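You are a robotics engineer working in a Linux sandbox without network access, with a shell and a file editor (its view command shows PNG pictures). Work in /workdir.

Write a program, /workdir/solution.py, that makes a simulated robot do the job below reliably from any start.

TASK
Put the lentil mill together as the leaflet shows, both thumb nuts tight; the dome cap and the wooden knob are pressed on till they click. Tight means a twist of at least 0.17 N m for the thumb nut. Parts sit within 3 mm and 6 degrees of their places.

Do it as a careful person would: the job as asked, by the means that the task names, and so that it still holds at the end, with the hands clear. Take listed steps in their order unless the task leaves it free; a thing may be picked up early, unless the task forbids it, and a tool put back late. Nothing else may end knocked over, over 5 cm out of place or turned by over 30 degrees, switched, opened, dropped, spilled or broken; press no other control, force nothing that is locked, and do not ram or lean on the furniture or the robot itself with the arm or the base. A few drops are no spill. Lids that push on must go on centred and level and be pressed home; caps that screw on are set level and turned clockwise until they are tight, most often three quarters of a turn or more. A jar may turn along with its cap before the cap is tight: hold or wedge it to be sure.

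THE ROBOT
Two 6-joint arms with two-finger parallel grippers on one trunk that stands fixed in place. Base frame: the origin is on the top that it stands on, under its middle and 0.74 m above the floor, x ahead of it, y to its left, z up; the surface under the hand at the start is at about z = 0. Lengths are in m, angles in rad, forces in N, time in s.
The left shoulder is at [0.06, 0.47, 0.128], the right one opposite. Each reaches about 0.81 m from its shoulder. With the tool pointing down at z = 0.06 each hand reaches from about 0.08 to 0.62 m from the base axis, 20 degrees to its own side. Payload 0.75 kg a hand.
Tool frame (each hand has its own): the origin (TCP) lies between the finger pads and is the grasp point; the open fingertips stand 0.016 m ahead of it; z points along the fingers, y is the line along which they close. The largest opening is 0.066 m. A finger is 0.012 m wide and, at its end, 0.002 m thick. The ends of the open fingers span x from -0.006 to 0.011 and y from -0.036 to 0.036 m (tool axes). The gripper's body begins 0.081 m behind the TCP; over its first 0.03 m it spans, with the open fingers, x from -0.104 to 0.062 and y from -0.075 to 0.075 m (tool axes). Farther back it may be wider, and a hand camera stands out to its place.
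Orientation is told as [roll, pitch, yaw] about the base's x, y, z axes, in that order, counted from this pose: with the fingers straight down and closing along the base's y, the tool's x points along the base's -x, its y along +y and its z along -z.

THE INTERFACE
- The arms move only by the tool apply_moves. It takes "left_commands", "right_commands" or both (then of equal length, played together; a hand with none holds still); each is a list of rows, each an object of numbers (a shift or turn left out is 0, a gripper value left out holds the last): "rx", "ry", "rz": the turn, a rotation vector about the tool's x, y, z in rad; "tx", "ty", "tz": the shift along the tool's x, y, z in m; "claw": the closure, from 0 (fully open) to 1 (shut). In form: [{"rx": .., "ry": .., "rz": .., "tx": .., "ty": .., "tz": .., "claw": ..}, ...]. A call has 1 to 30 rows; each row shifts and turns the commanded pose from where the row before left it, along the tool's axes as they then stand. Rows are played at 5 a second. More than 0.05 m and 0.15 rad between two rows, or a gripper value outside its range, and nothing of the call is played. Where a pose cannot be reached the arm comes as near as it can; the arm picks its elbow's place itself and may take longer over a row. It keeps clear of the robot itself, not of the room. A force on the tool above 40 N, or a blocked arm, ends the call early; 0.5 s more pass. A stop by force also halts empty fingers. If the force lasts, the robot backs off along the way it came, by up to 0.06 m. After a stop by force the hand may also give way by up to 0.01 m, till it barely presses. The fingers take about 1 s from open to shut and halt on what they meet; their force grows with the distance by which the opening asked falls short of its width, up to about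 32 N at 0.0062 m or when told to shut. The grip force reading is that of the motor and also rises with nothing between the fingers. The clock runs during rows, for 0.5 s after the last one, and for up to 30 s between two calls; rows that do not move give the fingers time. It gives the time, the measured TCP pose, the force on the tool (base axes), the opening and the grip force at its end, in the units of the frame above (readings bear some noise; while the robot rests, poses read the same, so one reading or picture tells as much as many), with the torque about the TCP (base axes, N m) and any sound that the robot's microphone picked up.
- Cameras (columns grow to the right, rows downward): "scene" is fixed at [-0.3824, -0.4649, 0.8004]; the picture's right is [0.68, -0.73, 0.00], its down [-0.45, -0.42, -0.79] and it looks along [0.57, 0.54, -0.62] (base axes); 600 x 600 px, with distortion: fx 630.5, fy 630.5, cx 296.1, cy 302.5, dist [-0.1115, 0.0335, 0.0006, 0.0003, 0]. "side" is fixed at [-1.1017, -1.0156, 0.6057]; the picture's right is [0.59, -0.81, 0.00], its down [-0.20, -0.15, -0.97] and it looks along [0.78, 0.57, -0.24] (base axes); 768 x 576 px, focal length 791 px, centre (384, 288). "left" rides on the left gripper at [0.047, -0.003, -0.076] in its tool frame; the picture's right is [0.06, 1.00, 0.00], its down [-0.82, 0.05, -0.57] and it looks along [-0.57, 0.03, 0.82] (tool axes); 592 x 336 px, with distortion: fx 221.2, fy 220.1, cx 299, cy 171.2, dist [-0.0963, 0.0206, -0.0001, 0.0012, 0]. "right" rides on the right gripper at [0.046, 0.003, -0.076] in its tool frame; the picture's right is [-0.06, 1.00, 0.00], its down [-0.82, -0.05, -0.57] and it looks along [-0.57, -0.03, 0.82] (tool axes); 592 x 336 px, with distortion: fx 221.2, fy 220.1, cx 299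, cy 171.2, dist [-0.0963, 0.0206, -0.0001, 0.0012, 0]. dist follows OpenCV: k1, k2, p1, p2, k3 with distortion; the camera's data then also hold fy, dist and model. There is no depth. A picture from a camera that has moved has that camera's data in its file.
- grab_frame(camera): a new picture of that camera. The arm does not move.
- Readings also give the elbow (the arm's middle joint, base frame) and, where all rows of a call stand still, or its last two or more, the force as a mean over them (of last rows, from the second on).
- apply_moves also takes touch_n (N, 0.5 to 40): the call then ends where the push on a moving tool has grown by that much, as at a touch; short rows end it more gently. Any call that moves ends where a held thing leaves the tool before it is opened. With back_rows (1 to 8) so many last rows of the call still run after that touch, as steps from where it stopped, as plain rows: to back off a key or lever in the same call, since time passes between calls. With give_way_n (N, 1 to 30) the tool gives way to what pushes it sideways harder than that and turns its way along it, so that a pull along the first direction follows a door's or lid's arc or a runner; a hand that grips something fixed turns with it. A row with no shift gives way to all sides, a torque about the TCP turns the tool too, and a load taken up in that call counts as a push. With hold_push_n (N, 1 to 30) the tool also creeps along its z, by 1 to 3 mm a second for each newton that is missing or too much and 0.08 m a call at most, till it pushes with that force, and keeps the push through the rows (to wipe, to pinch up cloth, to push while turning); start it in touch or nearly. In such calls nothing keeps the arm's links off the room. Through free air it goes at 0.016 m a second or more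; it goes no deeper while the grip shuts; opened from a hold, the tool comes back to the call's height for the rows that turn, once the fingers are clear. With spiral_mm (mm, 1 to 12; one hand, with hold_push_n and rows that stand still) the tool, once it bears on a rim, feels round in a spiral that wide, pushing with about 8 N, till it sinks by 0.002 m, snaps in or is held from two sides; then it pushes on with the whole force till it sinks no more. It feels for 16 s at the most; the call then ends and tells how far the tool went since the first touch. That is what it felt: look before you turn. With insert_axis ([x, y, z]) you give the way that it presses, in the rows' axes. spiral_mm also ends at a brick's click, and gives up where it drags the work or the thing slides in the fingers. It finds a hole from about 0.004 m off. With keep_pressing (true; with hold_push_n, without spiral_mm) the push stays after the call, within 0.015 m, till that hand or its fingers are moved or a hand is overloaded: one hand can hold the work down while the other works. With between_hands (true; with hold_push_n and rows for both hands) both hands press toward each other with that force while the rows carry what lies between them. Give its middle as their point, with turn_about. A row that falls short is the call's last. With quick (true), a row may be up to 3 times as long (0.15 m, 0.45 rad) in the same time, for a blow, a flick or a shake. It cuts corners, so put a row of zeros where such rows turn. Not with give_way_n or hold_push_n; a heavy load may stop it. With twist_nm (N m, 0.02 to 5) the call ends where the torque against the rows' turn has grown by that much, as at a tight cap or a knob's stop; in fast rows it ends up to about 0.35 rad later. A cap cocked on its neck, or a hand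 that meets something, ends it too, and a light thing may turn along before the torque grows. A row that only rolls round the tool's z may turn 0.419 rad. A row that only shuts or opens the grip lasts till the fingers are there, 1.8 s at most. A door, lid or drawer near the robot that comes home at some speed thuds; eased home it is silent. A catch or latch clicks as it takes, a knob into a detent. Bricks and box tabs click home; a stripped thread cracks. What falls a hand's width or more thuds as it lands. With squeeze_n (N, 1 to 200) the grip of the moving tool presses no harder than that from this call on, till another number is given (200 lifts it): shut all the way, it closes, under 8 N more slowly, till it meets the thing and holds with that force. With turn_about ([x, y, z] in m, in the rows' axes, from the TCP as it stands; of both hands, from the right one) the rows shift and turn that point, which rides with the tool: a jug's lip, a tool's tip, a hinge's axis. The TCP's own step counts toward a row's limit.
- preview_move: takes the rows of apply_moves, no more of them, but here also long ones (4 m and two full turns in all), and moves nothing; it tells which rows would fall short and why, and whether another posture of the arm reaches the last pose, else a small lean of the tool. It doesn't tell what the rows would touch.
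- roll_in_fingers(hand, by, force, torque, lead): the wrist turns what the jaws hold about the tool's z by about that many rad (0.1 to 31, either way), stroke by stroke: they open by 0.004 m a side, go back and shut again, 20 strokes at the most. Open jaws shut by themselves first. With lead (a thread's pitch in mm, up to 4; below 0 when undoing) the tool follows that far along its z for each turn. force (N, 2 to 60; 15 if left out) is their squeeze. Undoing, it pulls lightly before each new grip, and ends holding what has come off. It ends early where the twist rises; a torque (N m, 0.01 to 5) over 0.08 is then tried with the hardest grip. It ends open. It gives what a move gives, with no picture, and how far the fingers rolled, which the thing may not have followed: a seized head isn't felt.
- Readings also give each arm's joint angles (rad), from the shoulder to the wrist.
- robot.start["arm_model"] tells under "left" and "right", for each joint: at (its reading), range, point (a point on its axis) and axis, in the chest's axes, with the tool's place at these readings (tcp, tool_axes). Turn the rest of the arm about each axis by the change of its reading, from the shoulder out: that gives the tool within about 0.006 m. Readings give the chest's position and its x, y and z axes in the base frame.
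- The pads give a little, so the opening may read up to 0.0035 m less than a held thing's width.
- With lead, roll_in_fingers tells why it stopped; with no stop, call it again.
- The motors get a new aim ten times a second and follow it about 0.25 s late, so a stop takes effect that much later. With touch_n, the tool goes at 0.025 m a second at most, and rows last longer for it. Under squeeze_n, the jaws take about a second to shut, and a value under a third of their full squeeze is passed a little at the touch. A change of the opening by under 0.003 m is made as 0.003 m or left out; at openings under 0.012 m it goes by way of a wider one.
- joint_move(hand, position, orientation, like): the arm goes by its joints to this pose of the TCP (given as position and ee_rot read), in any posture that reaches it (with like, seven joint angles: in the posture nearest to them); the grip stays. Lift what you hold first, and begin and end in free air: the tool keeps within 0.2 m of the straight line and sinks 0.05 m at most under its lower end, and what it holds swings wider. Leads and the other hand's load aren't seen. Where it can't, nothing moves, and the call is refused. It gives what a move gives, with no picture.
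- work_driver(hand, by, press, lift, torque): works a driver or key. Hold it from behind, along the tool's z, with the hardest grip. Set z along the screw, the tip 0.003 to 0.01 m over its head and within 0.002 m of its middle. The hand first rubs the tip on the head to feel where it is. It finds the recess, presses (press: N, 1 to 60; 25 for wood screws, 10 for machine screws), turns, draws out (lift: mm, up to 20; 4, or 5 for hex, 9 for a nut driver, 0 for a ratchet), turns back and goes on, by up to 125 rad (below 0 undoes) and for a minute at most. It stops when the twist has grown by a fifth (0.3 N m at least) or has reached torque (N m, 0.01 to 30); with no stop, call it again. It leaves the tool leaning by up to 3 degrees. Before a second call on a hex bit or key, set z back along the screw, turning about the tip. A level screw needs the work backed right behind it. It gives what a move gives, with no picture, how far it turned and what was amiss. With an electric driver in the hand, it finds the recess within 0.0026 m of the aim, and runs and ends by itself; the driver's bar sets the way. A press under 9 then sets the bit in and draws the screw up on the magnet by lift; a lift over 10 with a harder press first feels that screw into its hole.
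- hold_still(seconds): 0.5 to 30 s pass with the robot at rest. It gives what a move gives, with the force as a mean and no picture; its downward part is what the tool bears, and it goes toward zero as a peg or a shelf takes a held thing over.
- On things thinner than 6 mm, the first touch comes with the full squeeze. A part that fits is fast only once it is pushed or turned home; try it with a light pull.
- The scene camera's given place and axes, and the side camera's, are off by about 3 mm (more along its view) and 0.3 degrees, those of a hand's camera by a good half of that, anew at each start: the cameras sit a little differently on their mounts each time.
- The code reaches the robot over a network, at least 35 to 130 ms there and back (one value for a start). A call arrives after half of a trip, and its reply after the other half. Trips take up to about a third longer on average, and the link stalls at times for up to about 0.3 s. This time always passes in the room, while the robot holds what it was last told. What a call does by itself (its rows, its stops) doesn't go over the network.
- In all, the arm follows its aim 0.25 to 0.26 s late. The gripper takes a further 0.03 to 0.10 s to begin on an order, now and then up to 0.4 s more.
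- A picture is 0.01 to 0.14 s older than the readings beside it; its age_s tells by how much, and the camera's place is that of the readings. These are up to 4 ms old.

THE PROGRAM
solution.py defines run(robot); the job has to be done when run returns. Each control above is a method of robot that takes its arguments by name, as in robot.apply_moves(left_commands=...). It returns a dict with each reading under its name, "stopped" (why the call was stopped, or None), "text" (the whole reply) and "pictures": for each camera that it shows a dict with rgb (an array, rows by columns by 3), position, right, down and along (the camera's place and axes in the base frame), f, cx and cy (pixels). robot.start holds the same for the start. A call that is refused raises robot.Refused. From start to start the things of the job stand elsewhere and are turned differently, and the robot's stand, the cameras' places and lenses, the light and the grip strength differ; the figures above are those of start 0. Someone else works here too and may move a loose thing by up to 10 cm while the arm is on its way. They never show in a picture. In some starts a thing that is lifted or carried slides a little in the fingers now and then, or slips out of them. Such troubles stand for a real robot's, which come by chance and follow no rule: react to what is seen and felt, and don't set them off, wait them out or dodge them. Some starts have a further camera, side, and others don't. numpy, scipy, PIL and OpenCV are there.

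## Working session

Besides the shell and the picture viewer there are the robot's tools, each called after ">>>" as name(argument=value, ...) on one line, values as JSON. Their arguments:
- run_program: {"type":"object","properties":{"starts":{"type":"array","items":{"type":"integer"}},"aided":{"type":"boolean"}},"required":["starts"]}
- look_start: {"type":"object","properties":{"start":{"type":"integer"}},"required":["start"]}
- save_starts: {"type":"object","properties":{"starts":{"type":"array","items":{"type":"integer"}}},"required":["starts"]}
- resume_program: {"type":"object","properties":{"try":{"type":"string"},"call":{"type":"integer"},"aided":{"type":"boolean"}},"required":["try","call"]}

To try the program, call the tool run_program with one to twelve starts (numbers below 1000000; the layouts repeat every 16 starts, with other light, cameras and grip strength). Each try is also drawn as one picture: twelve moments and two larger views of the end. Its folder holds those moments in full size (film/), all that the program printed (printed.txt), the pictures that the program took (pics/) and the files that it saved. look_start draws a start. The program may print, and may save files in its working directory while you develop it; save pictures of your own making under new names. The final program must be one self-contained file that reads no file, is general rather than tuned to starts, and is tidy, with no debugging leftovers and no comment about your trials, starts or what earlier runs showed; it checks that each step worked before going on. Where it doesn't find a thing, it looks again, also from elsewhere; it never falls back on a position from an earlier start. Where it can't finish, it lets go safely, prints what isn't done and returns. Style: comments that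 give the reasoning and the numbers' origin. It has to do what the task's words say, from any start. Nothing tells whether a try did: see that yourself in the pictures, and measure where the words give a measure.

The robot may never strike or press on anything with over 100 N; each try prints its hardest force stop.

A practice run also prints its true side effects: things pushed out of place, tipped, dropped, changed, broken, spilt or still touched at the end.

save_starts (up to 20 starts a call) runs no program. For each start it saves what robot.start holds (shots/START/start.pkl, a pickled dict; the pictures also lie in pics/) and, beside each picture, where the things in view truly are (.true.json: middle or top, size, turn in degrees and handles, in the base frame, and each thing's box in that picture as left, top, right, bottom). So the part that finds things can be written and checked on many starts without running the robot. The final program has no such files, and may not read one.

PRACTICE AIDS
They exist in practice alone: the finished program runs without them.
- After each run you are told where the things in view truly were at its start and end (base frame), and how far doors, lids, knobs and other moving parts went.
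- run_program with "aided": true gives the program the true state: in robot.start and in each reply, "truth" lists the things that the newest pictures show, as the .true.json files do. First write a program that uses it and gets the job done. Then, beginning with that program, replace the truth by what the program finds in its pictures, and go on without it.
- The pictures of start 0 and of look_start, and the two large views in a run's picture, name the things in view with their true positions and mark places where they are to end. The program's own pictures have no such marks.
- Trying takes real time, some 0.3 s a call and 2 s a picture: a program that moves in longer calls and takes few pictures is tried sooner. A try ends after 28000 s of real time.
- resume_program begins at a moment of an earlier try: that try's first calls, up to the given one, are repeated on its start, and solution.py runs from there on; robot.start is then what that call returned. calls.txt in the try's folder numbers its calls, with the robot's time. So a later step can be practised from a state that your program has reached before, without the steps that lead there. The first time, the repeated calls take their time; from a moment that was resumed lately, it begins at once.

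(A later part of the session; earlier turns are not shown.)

```bash
cd /workdir && wc -l src/*.py solution.py && cat build.sh && ls
```

```text
   264 src/a_geom.py
   218 src/b_models.py
   265 src/c_vision.py
    83 src/d_kin.py
    84 src/e_rig.py
   231 src/f_arm.py
   224 src/g_plan.py
   376 src/h_find.py
   229 src/i_hand.py
   340 src/j_job.py
   184 src/k_steps.py
  2576 solution.py
  5074 total
#!/bin/sh
cat src/[a-y]_*.py devlog.py $1 > solution.py
bias.py
big.py
build.sh
dev.py
dev.txt
devlog.py
droop.py
e0.py
e1.py
e2.py
e3.py
e4.py
e5.py
e6.py
e7.py
e8.py
e9.py
ed.py
embed.py
fake.py
fing1.py
fr1.py
fr2.py
k_fit.py
kin0.py
lib0.py
lib1.py
lib2.py
m_fit.py
m_fit2.py
m_try.py
mill_all.py
mill_xy.py
noise.py
off.py
old
pics
pm.py
q1.py
q2.py
q3.py
q4.py
q5.py
q6.py
q7.py
q8.py
r1.py
rep.py
runs
shots
show.sh
sim.py
solution.py
src
start0
t1.py
t10.py
t11.py
t12.py
t2.py
t3.py
t4.py
t5.py
t6.py
t7.py
t8.py
t9.py
tab.py
tmp
v1.py
vw.py
```

```bash
cd /workdir && cat src/a_geom.py src/b_models.py
```

```text
from collections import namedtuple
from copy import copy

import cv2
import numpy as np
from scipy.spatial import ConvexHull, cKDTree
from scipy.spatial.transform import Rotation

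MM = 0.001
UP = np.array([0.0, 0.0, 1.0])
FULL_OPENING = 0.066


# ----------------------------------------------------------------------------
# Poses: 4 x 4 matrices, lengths in m
# ----------------------------------------------------------------------------

def turn(vector):
    return cv2.Rodrigues(np.asarray(vector, float).reshape(3, 1))[0]


def turn_vector(R):
    sine = np.array([R[2, 1] - R[1, 2], R[0, 2] - R[2, 0], R[1, 0] - R[0, 1]]) / 2
    size, cosine = np.sqrt(sine @ sine), (np.trace(R) - 1) / 2
    return sine * np.arctan2(size, cosine) / (size + 1e-300) if cosine > -0.9 else Rotation.from_matrix(R).as_rotvec()


def frame(position=(0, 0, 0), R=None, yaw=0.0):
    T = np.eye(4)
    T[:3, :3] = turn([0, 0, yaw]) if R is None else R
    T[:3, 3] = position
    return T


def inverse(T):
    return frame(-T[:3, :3].T @ T[:3, 3], T[:3, :3].T)


def apply(T, points):
    return np.asarray(points) @ T[:3, :3].T + T[:3, 3]


def nudge(T, step):
    """T shifted by step[:3] and turned about its own origin by step[3:], in the parent's axes."""
    return frame(T[:3, 3] + step[:3], turn(step[3:6]) @ T[:3, :3])


def lifted(pose, height):
    return nudge(pose, np.r_[0, 0, height, 0, 0, 0])


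def gap(A, B):
    """The step for which nudge(B, step) is A."""
    return np.r_[A[:3, 3] - B[:3, 3], turn_vector(A[:3, :3] @ B[:3, :3].T)]


def yaw_of(T):
    return np.arctan2(T[1, 0] - T[0, 1], T[0, 0] + T[1, 1])


def upright(pose, height=None):
    return frame([*pose[:2, 3], pose[2, 3] if height is None else height], yaw=yaw_of(pose))


def stands(pose):
    return pose[2, 2] > 0.95


def wrap(angle, period=2 * np.pi):
    return (angle + period / 2) % period - period / 2


def unit(v):
    v = np.asarray(v, float)
    return v / (np.linalg.norm(v, axis=-1, keepdims=True) + 1e-12)


# ----------------------------------------------------------------------------
# Shapes: each gives points on its visible edges and tells what it hides.
# They are written in mm and kept in m.
# ----------------------------------------------------------------------------

def line_points(a, b, pitch):
    a, b = np.array(a, float), np.array(b, float)
    n = max(1, int(np.linalg.norm(b - a) / pitch + 0.37))
    s = (np.arange(n)[:, None] + 0.5) / n
    return (a + s * (b - a)) * MM, np.tile(unit(b - a), (n, 1))


class Wire:
    """Edges that hide nothing: the rim of a hole, a label."""

    def __init__(self, points, closed=True, pitch=1.5):
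        ends = list(points[1:]) + ([points[0]] if closed else [])
        pieces = [line_points(a, b, pitch) for a, b in zip(points, ends)]
        self.points, self.tangents = (np.vstack(x) for x in zip(*pieces))

    def edges(self, eye):
        return self.points, self.tangents

    def hides(self, points, eye):
        return np.zeros(len(points), bool)


class Block(Wire):
    """A box from corner low to corner high.

    skip names faces (as '-z') whose edges do not show. What lies within bore
    of the z axis stands in a well, and is not hidden by the box.
    """

    def __init__(self, low, high, pitch=3.0, skip=(), bore=0.0):
        self.low, self.high, self.bore = np.array(low) * MM, np.array(high) * MM, bore * MM
        pieces = []
        for k in range(3):
            i, j = (k + 1) % 3, (k + 2) % 3
            for si, sj in ((0, 0), (0, 1), (1, 0), (1, 1)):
                if '-+'[si] + 'xyz'[i] in skip or '-+'[sj] + 'xyz'[j] in skip:
                    continue
                a = np.zeros(3)
                a[i], a[j], a[k] = (low, high)[si][i], (low, high)[sj][j], low[k]
                b = a.copy()
                b[k] = high[k]
                pieces.append(line_points(a, b, pitch))
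        pieces.append((np.zeros((0, 3)), np.zeros((0, 3))))
        self.points, self.tangents = (np.vstack(x) for x in zip(*pieces))

    def hides(self, points, eye):
        ray = eye - points + 1e-12
        a, b = (self.low + 0.1 * MM - points) / ray, (self.high - 0.1 * MM - points) / ray
        enter, leave = np.minimum(a, b).max(1), np.maximum(a, b).min(1)
        return (leave > np.maximum(enter, 0)) & (enter < 1) & (np.hypot(*points.T[:2]) >= self.bore)


class Lathe:
    """A body of revolution about z from a profile of (radius, z) corners.

    rims lists the corners that always show as circles (all, if None); the others
    show only as outlines. slot cuts away |y| < slot. place moves the whole body.
    """

    def __init__(self, profile, rims=None, pitch=1.5, slot=0.0, place=None):
        profile = np.array(profile, float)
        self.slot, self.place = slot * MM, np.eye(4) if place is None else place
        points, tangents, faces = [np.zeros((0, 3))], [np.zeros((0, 3))], [np.zeros((0, 2, 3))]
        for i, (r, z) in enumerate(profile):
            sharp = rims is None or i in rims
            if r > 0 and (sharp or 0 < i < len(profile) - 1):
                n = max(12, 4 * int(np.pi * r / pitch / 2 + 0.37))
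                a = (np.arange(n) + 0.5) * 2 * np.pi / n
                a = a[np.abs(r * np.sin(a)) >= slot]
                points.append(np.c_[r * np.cos(a), r * np.sin(a), z + 0 * a] * MM)
                tangents.append(np.c_[-np.sin(a), np.cos(a), 0 * a])
                # The normals of the two faces that meet there; opposed ones make it show from everywhere.
                slopes = [(1, 0), (-1, 0)] if sharp else np.diff(profile[i - 1:i + 2], axis=0)
                faces.append(np.stack([np.c_[dz * np.cos(a), dz * np.sin(a), -dr + 0 * a] for dr, dz in slopes], 1))
        self.points, self.tangents, self.faces = np.vstack(points), np.vstack(tangents), np.vstack(faces)
        self.a, self.b = profile[:-1] * MM, profile[1:] * MM
        # Outline points ride on the walls that rise; each has its radius, height and slope.
        walls = [np.zeros((0, 3))]
        for a, b in zip(profile[:-1], profile[1:]):
            if b[1] - a[1] > 0.2:
                n = max(1, int(np.linalg.norm(b - a) / pitch + 0.37))
                s = (np.arange(n)[:, None] + 0.5) / n
                walls.append(np.c_[(a + s * (b - a)) * MM, np.full(n, (b[0] - a[0]) / (b[1] - a[1]))])
        self.walls = np.vstack(walls)

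    def edges(self, eye):
        eye = apply(inverse(self.place), eye)
        r, z, slope = self.walls.T
        cosine = (r + slope * (eye[2] - z)) / (np.hypot(eye[0], eye[1]) + 1e-9)
        facing = np.einsum('nij,nj->ni', self.faces, eye - self.points)
        points, tangents = [self.points], [self.tangents * (facing.prod(1) <= 0)[:, None]]
        for side in (-1, 1):
            a = np.arctan2(eye[1], eye[0]) + side * np.arccos(np.clip(cosine, -1, 1))
            # A wall seen from within its cone has no outline: such points go onto the axis with no tangent.
            real = (np.abs(cosine) < 1)[:, None]
            points.append(np.c_[r * np.cos(a), r * np.sin(a), z] * np.where(real, 1, [0, 0, 1]))
            tangents.append(unit(np.c_[slope * np.cos(a), slope * np.sin(a), 1 + 0 * a]) * real)
        return apply(self.place, np.vstack(points)), np.vstack(tangents) @ self.place[:3, :3].T

    def hides(self, points, eye):
        back = inverse(self.place)
        points = apply(back, points)
        ray = unit(apply(back, eye) - points)
        x, y, z = points.T[:, :, None]
        dx, dy, dz = ray.T[:, :, None]
        (r0, z0), (r1, z1) = self.a.T, self.b.T
        flat = np.abs(z1 - z0) < 1e-7
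        slope = (r1 - r0) / np.where(flat, 1, z1 - z0)
        radius = r0 + slope * (z - z0)
        A = dx * dx + dy * dy - (slope * dz) ** 2 + 1e-12
        B = x * dx + y * dy - radius * slope * dz
        square = B * B - A * (x * x + y * y - radius * radius)
        root = np.sqrt(np.maximum(square, 0))
        hidden = np.zeros(len(points), bool)
        for s in ((-B - root) / A, (-B + root) / A):
            s = np.where(flat, (z0 - z) / (dz + 1e-12), s)
            rr, zz = np.hypot(x + s * dx, y + s * dy), z + s * dz
            on = np.where(flat, (rr - r0) * (rr - r1) < 0, (square > 0) & ((zz - z0) * (zz - z1) < 0))
            hidden |= (on & (s > 0.4 * MM) & (np.abs(y + s * dy) >= self.slot)).any(1)
        return hidden


class Plate(Wire):
    """A flat bar along x, from bar[0] to bar[1] and bar[2] to either side, with discs (x, radius) on it."""

    def __init__(self, bar, discs, low, high, pitch=1.5, bore=0.0):
        self.bar, self.discs, self.bore = np.array(bar) * MM, np.array(discs) * MM, bore * MM
        self.low, self.high = low * MM, high * MM
        shapes = [Wire([(bar[i], side * bar[2], z) for i, side in ((0, -1), (1, -1), (1, 1), (0, 1))], pitch=pitch)
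                  for z in (low, high)]
        for x, radius in discs:
            shapes.append(Lathe([(radius, low), (radius, high)], pitch=pitch))
            shapes[-1].points += (x * MM, 0, 0)
        self.points, self.tangents = np.vstack([s.points for s in shapes]), np.vstack([s.tangents for s in shapes])

    def covers(self, points, margin):
        x, y = points[..., 0], points[..., 1]
        inside = (x > self.bar[0] + margin) & (x < self.bar[1] - margin) & (np.abs(y) < self.bar[2] - margin)
        for centre, radius in self.discs:
            inside |= np.hypot(x - centre, y) < radius - margin
        return inside

    def edges(self, eye):
        return self.points, self.tangents * ~self.covers(self.points, 0.05 * MM)[:, None]

    def hides(self, points, eye):
        ray = eye - points
        levels = np.linspace(self.low, self.high, 5)[1:, None]
        s = (levels - points[:, 2]) / (ray[:, 2] + 1e-12)
        crossed = (self.covers(points + s[..., None] * ray, 0.05 * MM) & (s > 1e-4) & (s < 1)).any(0)
        return crossed & (np.hypot(*points.T[:2]) >= self.bore)


class Model:
    """A rigid thing made of shapes."""

    def __init__(self, *shapes):
        self.shapes = shapes

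    def edges(self, eye):
        return tuple(np.vstack(x) for x in zip(*(s.edges(eye) for s in self.shapes)))

    def hides(self, points, eye):
        hidden = np.zeros(len(points), bool)
        for shape in self.shapes:
            hidden[~hidden] = shape.hides(points[~hidden], eye)
        return hidden

    def cloud(self):
        """Points some 4 mm apart on all edges and outlines, to keep the hands clear of."""
        points = np.vstack([self.edges(np.array(eye, float))[0] for eye in ((9, 0, 0), (0, 9, 0), (6, 6, 0), (6, -6, 0))])
        return points[np.unique(np.round(points / (4 * MM)), axis=0, return_index=True)[1]]


def square(half, z):
    return [(half, half, z), (-half, half, z), (-half, -half, z), (half, -half, z)]


def lattice(x, y, z, pitch=0.012):
    """Points that fill a box; each of x, y, z is a value or a (low, high) pair, in m."""
    spans = [np.linspace(np.min(s), np.max(s), 1 + int(np.ceil(np.ptp(s) / pitch))) for s in (x, y, z)]
    return np.stack(np.meshgrid(*spans), -1).reshape(-1, 3)


# ----------------------------------------------------------------------------
# The mill and its parts, in mm as measured in close pictures. Each frame has z
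# up from the thing's foot. The mill's x runs from the drawer's side to the
# back, its y along the two studs.
# ----------------------------------------------------------------------------

PLINTH = 8.0           # also the floor of the drawer's opening
DECK = 66.0            # top of the wooden body
FRONT = -52.0
STUD_Y = 70.0
POST_TOP = DECK + 20   # the hopper's ears lie here
STUD_TOP = DECK + 34.8
BEARING = DECK - 10    # the spindle's shoulder stands here
BLOCK_TOP = 17.0       # and here in its wooden block
CRANK_LENGTH = 64.0


def mill_model():
    shapes = [
        Block((FRONT, -85, PLINTH), (-FRONT, 85, DECK), skip=('-z',), bore=20),
        Block((-61.5, -97.3, 0), (61.5, 97.3, PLINTH), skip=('+z',), pitch=6),
        Lathe([(41.9, DECK), (17.8, DECK), (17.8, DECK - 20)], rims=[0, 1], pitch=2.5),
        Lathe([(33, DECK), (33, DECK + 8), (26, DECK + 8), (26, DECK)], rims=[1, 2], slot=5, pitch=2.5),
        Lathe([(9, BEARING), (5.3, BEARING)]),
        Wire([(FRONT - 0.3, y, DECK + z) for y, z in ((22.2, -16.4), (22.2, -3.9), (-22.2, -3.9), (-22.2, -16.4))],
             pitch=2.5),
        Wire([(FRONT, y, z) for y, z in ((31, PLINTH), (31, 41.8), (-31, 41.8), (-31, PLINTH))], False, 2.5)]
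    for side in (-1, 1):
        shapes.append(Lathe([(10.8, DECK), (8.8, DECK + 4), (8.9, POST_TOP + 0.2), (3, POST_TOP + 0.2), (3, STUD_TOP),
                             (0, STUD_TOP)], rims=[0, 2, 4], place=frame((0, side * STUD_Y * MM, 0))))
        shapes += [Wire([(end * 32.6, side * 5, DECK + 8), (end * 25.6, side * 5, DECK + 8)], False)
                   for end in (-1, 1)]
    return Model(*shapes)


def drawer_model():
    """Origin behind the front plate; x runs toward the back."""
    return Model(
        Block((0, -28.1, 0), (87.2, -23.9, 31.8), skip=('+y', '-x', '+x')),
        Block((0, 23.9, 0), (87.2, 28.1, 31.8), skip=('-y', '-x', '+x')),
        Block((83, -28.1, 0), (87.2, 28.1, 31.8), skip=('-x',)),
        Wire([(3.8, -23.9, 31.8), (83, -23.9, 31.8), (83, 23.9, 31.8), (3.8, 23.9, 31.8)], pitch=3),
        Block((-5.6, -32.7, 0), (0, 32.7, 37.7)),
        Lathe([(4.5, 5.6), (4.5, 15.1), (8.4, 15.1), (8.4, 22.5), (0, 22.5)], rims=[2, 3],
              place=frame((0, 0, 19 * MM), turn((0, -np.pi / 2, 0)))))


def spindle_model():
    """Origin under its shoulder."""
    return Model(
        Lathe([(0, -12), (5, -12), (5, 0), (8, 0), (8, 10), (0, 10)], rims=[1, 3, 4], pitch=1),
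        Block((-5, -5, 10), (5, 5, 25.9), 1),
        Lathe([(5, 25.9), (5, 76.3), (0, 76.3)], rims=[1]),
        Block((-3.5, -3.5, 76.3), (3.5, 3.5, 86.7), 1),
        Lathe([(2.3, 88.2), (2.3, 95.5), (1.8, 96), (0, 96)], rims=[0, 2], pitch=0.8))


def hopper_model():
    """The ears lie along x, the hub's two spokes along y."""
    ears = (-STUD_Y, STUD_Y)
    return Model(
        Lathe([(22.5, 3.5), (22.2, 12), (36.1, 36), (33.9, 36), (19.5, 12), (18.9, 3.5), (18.9, 0)],
              rims=[0, 2, 3, 5], pitch=2),
        Plate((*ears, 8.9), [(-STUD_Y, 12.1), (0, 27), (STUD_Y, 12.1)], 0, 3.5, 2, bore=19.4),
        Lathe([(9.6, 26.2), (9.6, 36), (5.4, 36), (5.4, 26.2)], rims=[0, 1, 2]),
        *[Lathe([(3.35, 3.5), (3.35, 0)], rims=[0], place=frame((x * MM, 0, 0))) for x in ears],
        *[Block((-2.5, y, 31), (2.5, y + 20.4, 34.5), 2, skip=('-y', '+y')) for y in (-30, 9.6)])


def ring_model():
    """The lugs lie along x."""
    return Model(Lathe([(23.9, 0), (23.9, 19.9), (18.9, 19.9), (15.7, 0), (23.9, 0)], rims=range(4)),
                 Block((23.9, -4, 0), (31, 4, 6.8), 1.2, skip=('-x',)),
                 Block((-31, -4, 0), (-23.9, 4, 6.8), 1.2, skip=('+x',)))


def crank_model():
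    """Origin in the square hole; x runs toward the pin."""
    return Model(Plate((0, CRANK_LENGTH, 5.5), [(0, 10.5), (CRANK_LENGTH, 8.9)], 6, 11.5),
                 Lathe([(0, 0), (10.5, 0), (10.5, 11.4)], rims=[1]),
                 Wire(square(3.72, 0), pitch=1), Wire(square(3.72, 11.5), pitch=1),
                 Lathe([(3.4, 0), (3.4, 11.5), (3.4, 24), (2.3, 25), (0, 25)], rims=[0, 1, 3], pitch=1,
                       place=frame((CRANK_LENGTH * MM, 0, 0))))


def dome(height):
    return Lathe([(3.3, 0), (8.5, 0), (8.5, 8.6), (8, 10.4), (6.8, 12.8), (3.8, 14.5), (0, 15)], rims=[0, 1], pitch=0.7,
                 place=frame(height * MM * UP))


MILL = mill_model()
MILL_BOX = Block((-58, -92, 0), (58, 92, DECK + 8))
LEAFLET_SIZE = (154, 211, 261)   # a board that leans back; its upper corner from the middle of its lower edge
LEAFLET = Model(Wire(np.array(LEAFLET_SIZE) * [(0, -1, 0), (0, 1, 0), (1, 1, 1), (1, -1, 1)], pitch=6))
BLOCK = Model(Lathe([(27, -BLOCK_TOP), (27, 0), (0, 0)], rims=[0, 1], pitch=2))


# Leans of the hand about its closing axis, in the order tried: upright is best, leaning reaches farther.
LEANS = (0.0, -0.1, 0.1, -0.2, 0.2, -0.35, 0.35, -0.5, 0.5, -0.65, -0.8)


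class Hold:
    """A way to hold a part: the pads close on point, across width, with the fingertips no lower than floor.

    spins lists the hand's headings in the part's frame, where only some will do. The point lies
    ahead of the wrist's axis, along the tool's x, by as much as the middle of the pads does.
    """

    def __init__(self, point, width, floor, spins=np.arange(24) * np.pi / 12, leans=LEANS, ahead=2.0):
        self.point, self.spins, self.leans = np.array(point) * MM, spins, leans
        self.width, self.floor, self.ahead = width * MM, floor * MM, ahead * MM
        self.jaws = min(FULL_OPENING, self.width + 0.018)   # the opening with which the hand comes down

    def fits(self, opening):
        """Whether shut fingers that read opening have the part between them; the pads give by up to 3.5 mm."""
        return max(0.001, self.width - 0.005) < opening < self.width + 0.003


class Kind:
    """A sort of part. The first of its holds is for fitting it; the others will do for moving it about.

    fold is the order of its symmetry about z (0: round). After a fall it may also come to rest
    tilted about its y by one of tilts, or about its x by one of rolls (degrees).
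    """

    def __init__(self, name, model, fold, *holds, tilts=(), rolls=()):
        self.name, self.model, self.fold = name, model, fold
        self.holds, self.hold = holds, holds[0]
        self.cloud = model.cloud()
        self.rests = [self.resting(turn(np.radians(t)))
                      for t in [(0, 0, 0)] + [(0, t, 0) for t in tilts] + [(t, 0, 0) for t in rolls]]

    def resting(self, R):
        """The pose with axes R in which it lies on the table, in the middle of its footprint."""
        cloud = self.cloud @ R.T
        return frame(-cloud.min(0) - np.ptp(cloud, axis=0) * (0.5, 0.5, 0), R)

    def foot(self, place):
        return apply(place, self.cloud)[:, 2].min()

    def top(self, place):
        return apply(place, self.cloud)[:, 2].max()

    def grounded(self, place, like):
        """place, put back on what the part rests on at like."""
        place = upright(place) if stands(like) else place
        return lifted(place, self.foot(like) - self.foot(place))

    def turns(self, step=np.pi / 12):
        """The turns about z that leave it looking the same."""
        return np.arange(0, 2 * np.pi - 1e-6, 2 * np.pi / self.fold if self.fold else step)


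ALONG, ACROSS = (0, np.pi), (np.pi / 2, -np.pi / 2)
# Only with the hand headed like the drawer does its camera show the mill's opening. Leaning
# forward, the fingers would meet the mill; leaning far back, the drawer's front plate.
DRAWER = Kind('flour drawer', drawer_model(), 1, Hold((19, 0, 20), 56.2, 10, (0,), (0, -0.1, -0.2)),
              *[Hold((x, 0, 20), 56.2, 10, ALONG) for x in (42, 72)], Hold((85.1, 0, 25), 4.2, 16, ACROSS),
              *[Hold((42, y, 25), 4.2, 16, ALONG) for y in (-26, 26)])
DRAWER_KNOB = Hold((-19, 0, 19), 16.8, 0)
SPINDLE = Kind('spindle', spindle_model(), 4, Hold((0, 0, 58), 10, 40), tilts=[92.5])
CONE = Kind('cone burr', Model(Lathe([(0, 0), (14, 0), (14, 10), (10.2, 20), (0, 20)], rims=[1, 3]),
                               Wire(square(5.2, 0), pitch=1), Wire(square(5.2, 20), pitch=1)),
            4, Hold((0, 0, 8), 28.3, 2.5), tilts=[90, 111, 180])
# On the ring the fingertips stay clear of its seat's rim.
RING = Kind('ring burr', ring_model(), 2, Hold((0, 0, 15), 47.8, 11.5), rolls=[90, 180])
HOPPER = Kind('hopper', hopper_model(), 2, Hold((0, 0, 30), 19.2, 24, ACROSS), Hold((0, 0, 30), 19.2, 24))
# A nut is turned about the wrist's axis: the hand is upright, and the nut on that axis or nearly.
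NUT = Kind('thumb nut', Model(Lathe([(8.2, 0), (8.2, 5), (11.7, 5), (11.7, 15), (3.1, 15), (3.1, 0), (8.2, 0)],
                                    rims=[0, 2, 3, 4, 5], pitch=1)),
           0, Hold((0, 0, 15), 23.7, 7, leans=(0,), ahead=1.0), Hold((0, 0, 13), 23.7, 5), tilts=[45, 90, 180])
NUT_ON_STUD = Hold((0, 0, 15), 23.7, 8, ahead=0.0)
COLLAR = Kind('spacer collar', Model(Lathe([(10.55, 0), (10.55, 9.8), (5.15, 9.8), (5.15, 0), (10.55, 0)],
                                           rims=[0, 1, 2], pitch=1)), 0, Hold((0, 0, 7), 21, 2), tilts=[90])
CRANK = Kind('mill crank', crank_model(), 1, Hold((25, 0, 8), 11, 2.5, ALONG), Hold((45, 0, 8), 11, 2.5, ALONG),
             Hold((0, 0, 8), 21, 2.5), Hold((CRANK_LENGTH, 0, 20), 6.8, 13.5), tilts=[190], rolls=[90, -90])
CAP = Kind('dome cap', Model(dome(0)), 0, Hold((0, 0, 6), 17, 2), tilts=[90, 135, 180])
KNOB = Kind('wooden knob', Model(Lathe([(4.3, 0), (8.2, 0), (10.2, 6.4), (13.1, 14.7), (13.4, 21.6), (12, 23.7),
                                        (8, 29.2), (0, 29.2)], rims=[0, 1, 6], pitch=1)),
            0, Hold((0, 0, 18), 26.6, 11), tilts=[71, 88, 127, 180])
KNOB_HEIGHT = 0.0292
SPINDLE_IN_BLOCK = Model(*SPINDLE.model.shapes, *BLOCK.shapes)
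CAPPED_CRANK = Model(*CRANK.model.shapes, dome(11.7))
CRANK_SAG = frame(R=turn((0, 0.05, 0)))   # the play on its square lets the crank hang by 3 degrees
PIN_TOP = np.array([CRANK_LENGTH, 0, 25]) * MM


def seat(x, y, z, yaw=0.0):
    return frame(np.array([x, y, z]) * MM, yaw=yaw)


# The leaflet's steps, with each part's place in the mill's frame. The crank points at the right-hand stud.
STEPS = [(DRAWER, seat(FRONT, 0, PLINTH)),
         (SPINDLE, seat(0, 0, BEARING)),
         (CONE, seat(0, 0, DECK)),
         (RING, seat(0, 0, DECK)),
         (HOPPER, seat(0, 0, POST_TOP, np.pi / 2)),
         (NUT, seat(0, STUD_Y, POST_TOP + 3.5)),
         (NUT, seat(0, -STUD_Y, POST_TOP + 3.5)),
         (COLLAR, seat(0, 0, POST_TOP + 36)),
         (CRANK, seat(0, 0, BEARING + 76.7, -np.pi / 2)),
         (CAP, seat(0, 0, BEARING + 88)),
         (KNOB, seat(0, -CRANK_LENGTH - 1.2, BEARING + 85.2, -np.pi / 2))]

# For each part: how high over its seat it must arrive to clear what it goes onto, and the heights
# over its seat at which it meets a close fit (mm).
WAYS_IN = {SPINDLE: (32, (12,)),
           CONE: (86, (78, 66.3, 16)),
           RING: (86, (8,)),
           HOPPER: (66, (31.8, 20.1, 14.8)),
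           NUT: (11.3, (11.3,)),
           COLLAR: (30, (22, 10.3)),
           CRANK: (19.7, (11.7,)),
           CAP: (8, (8,)),
           KNOB: (13.3, (13.3,))}
```

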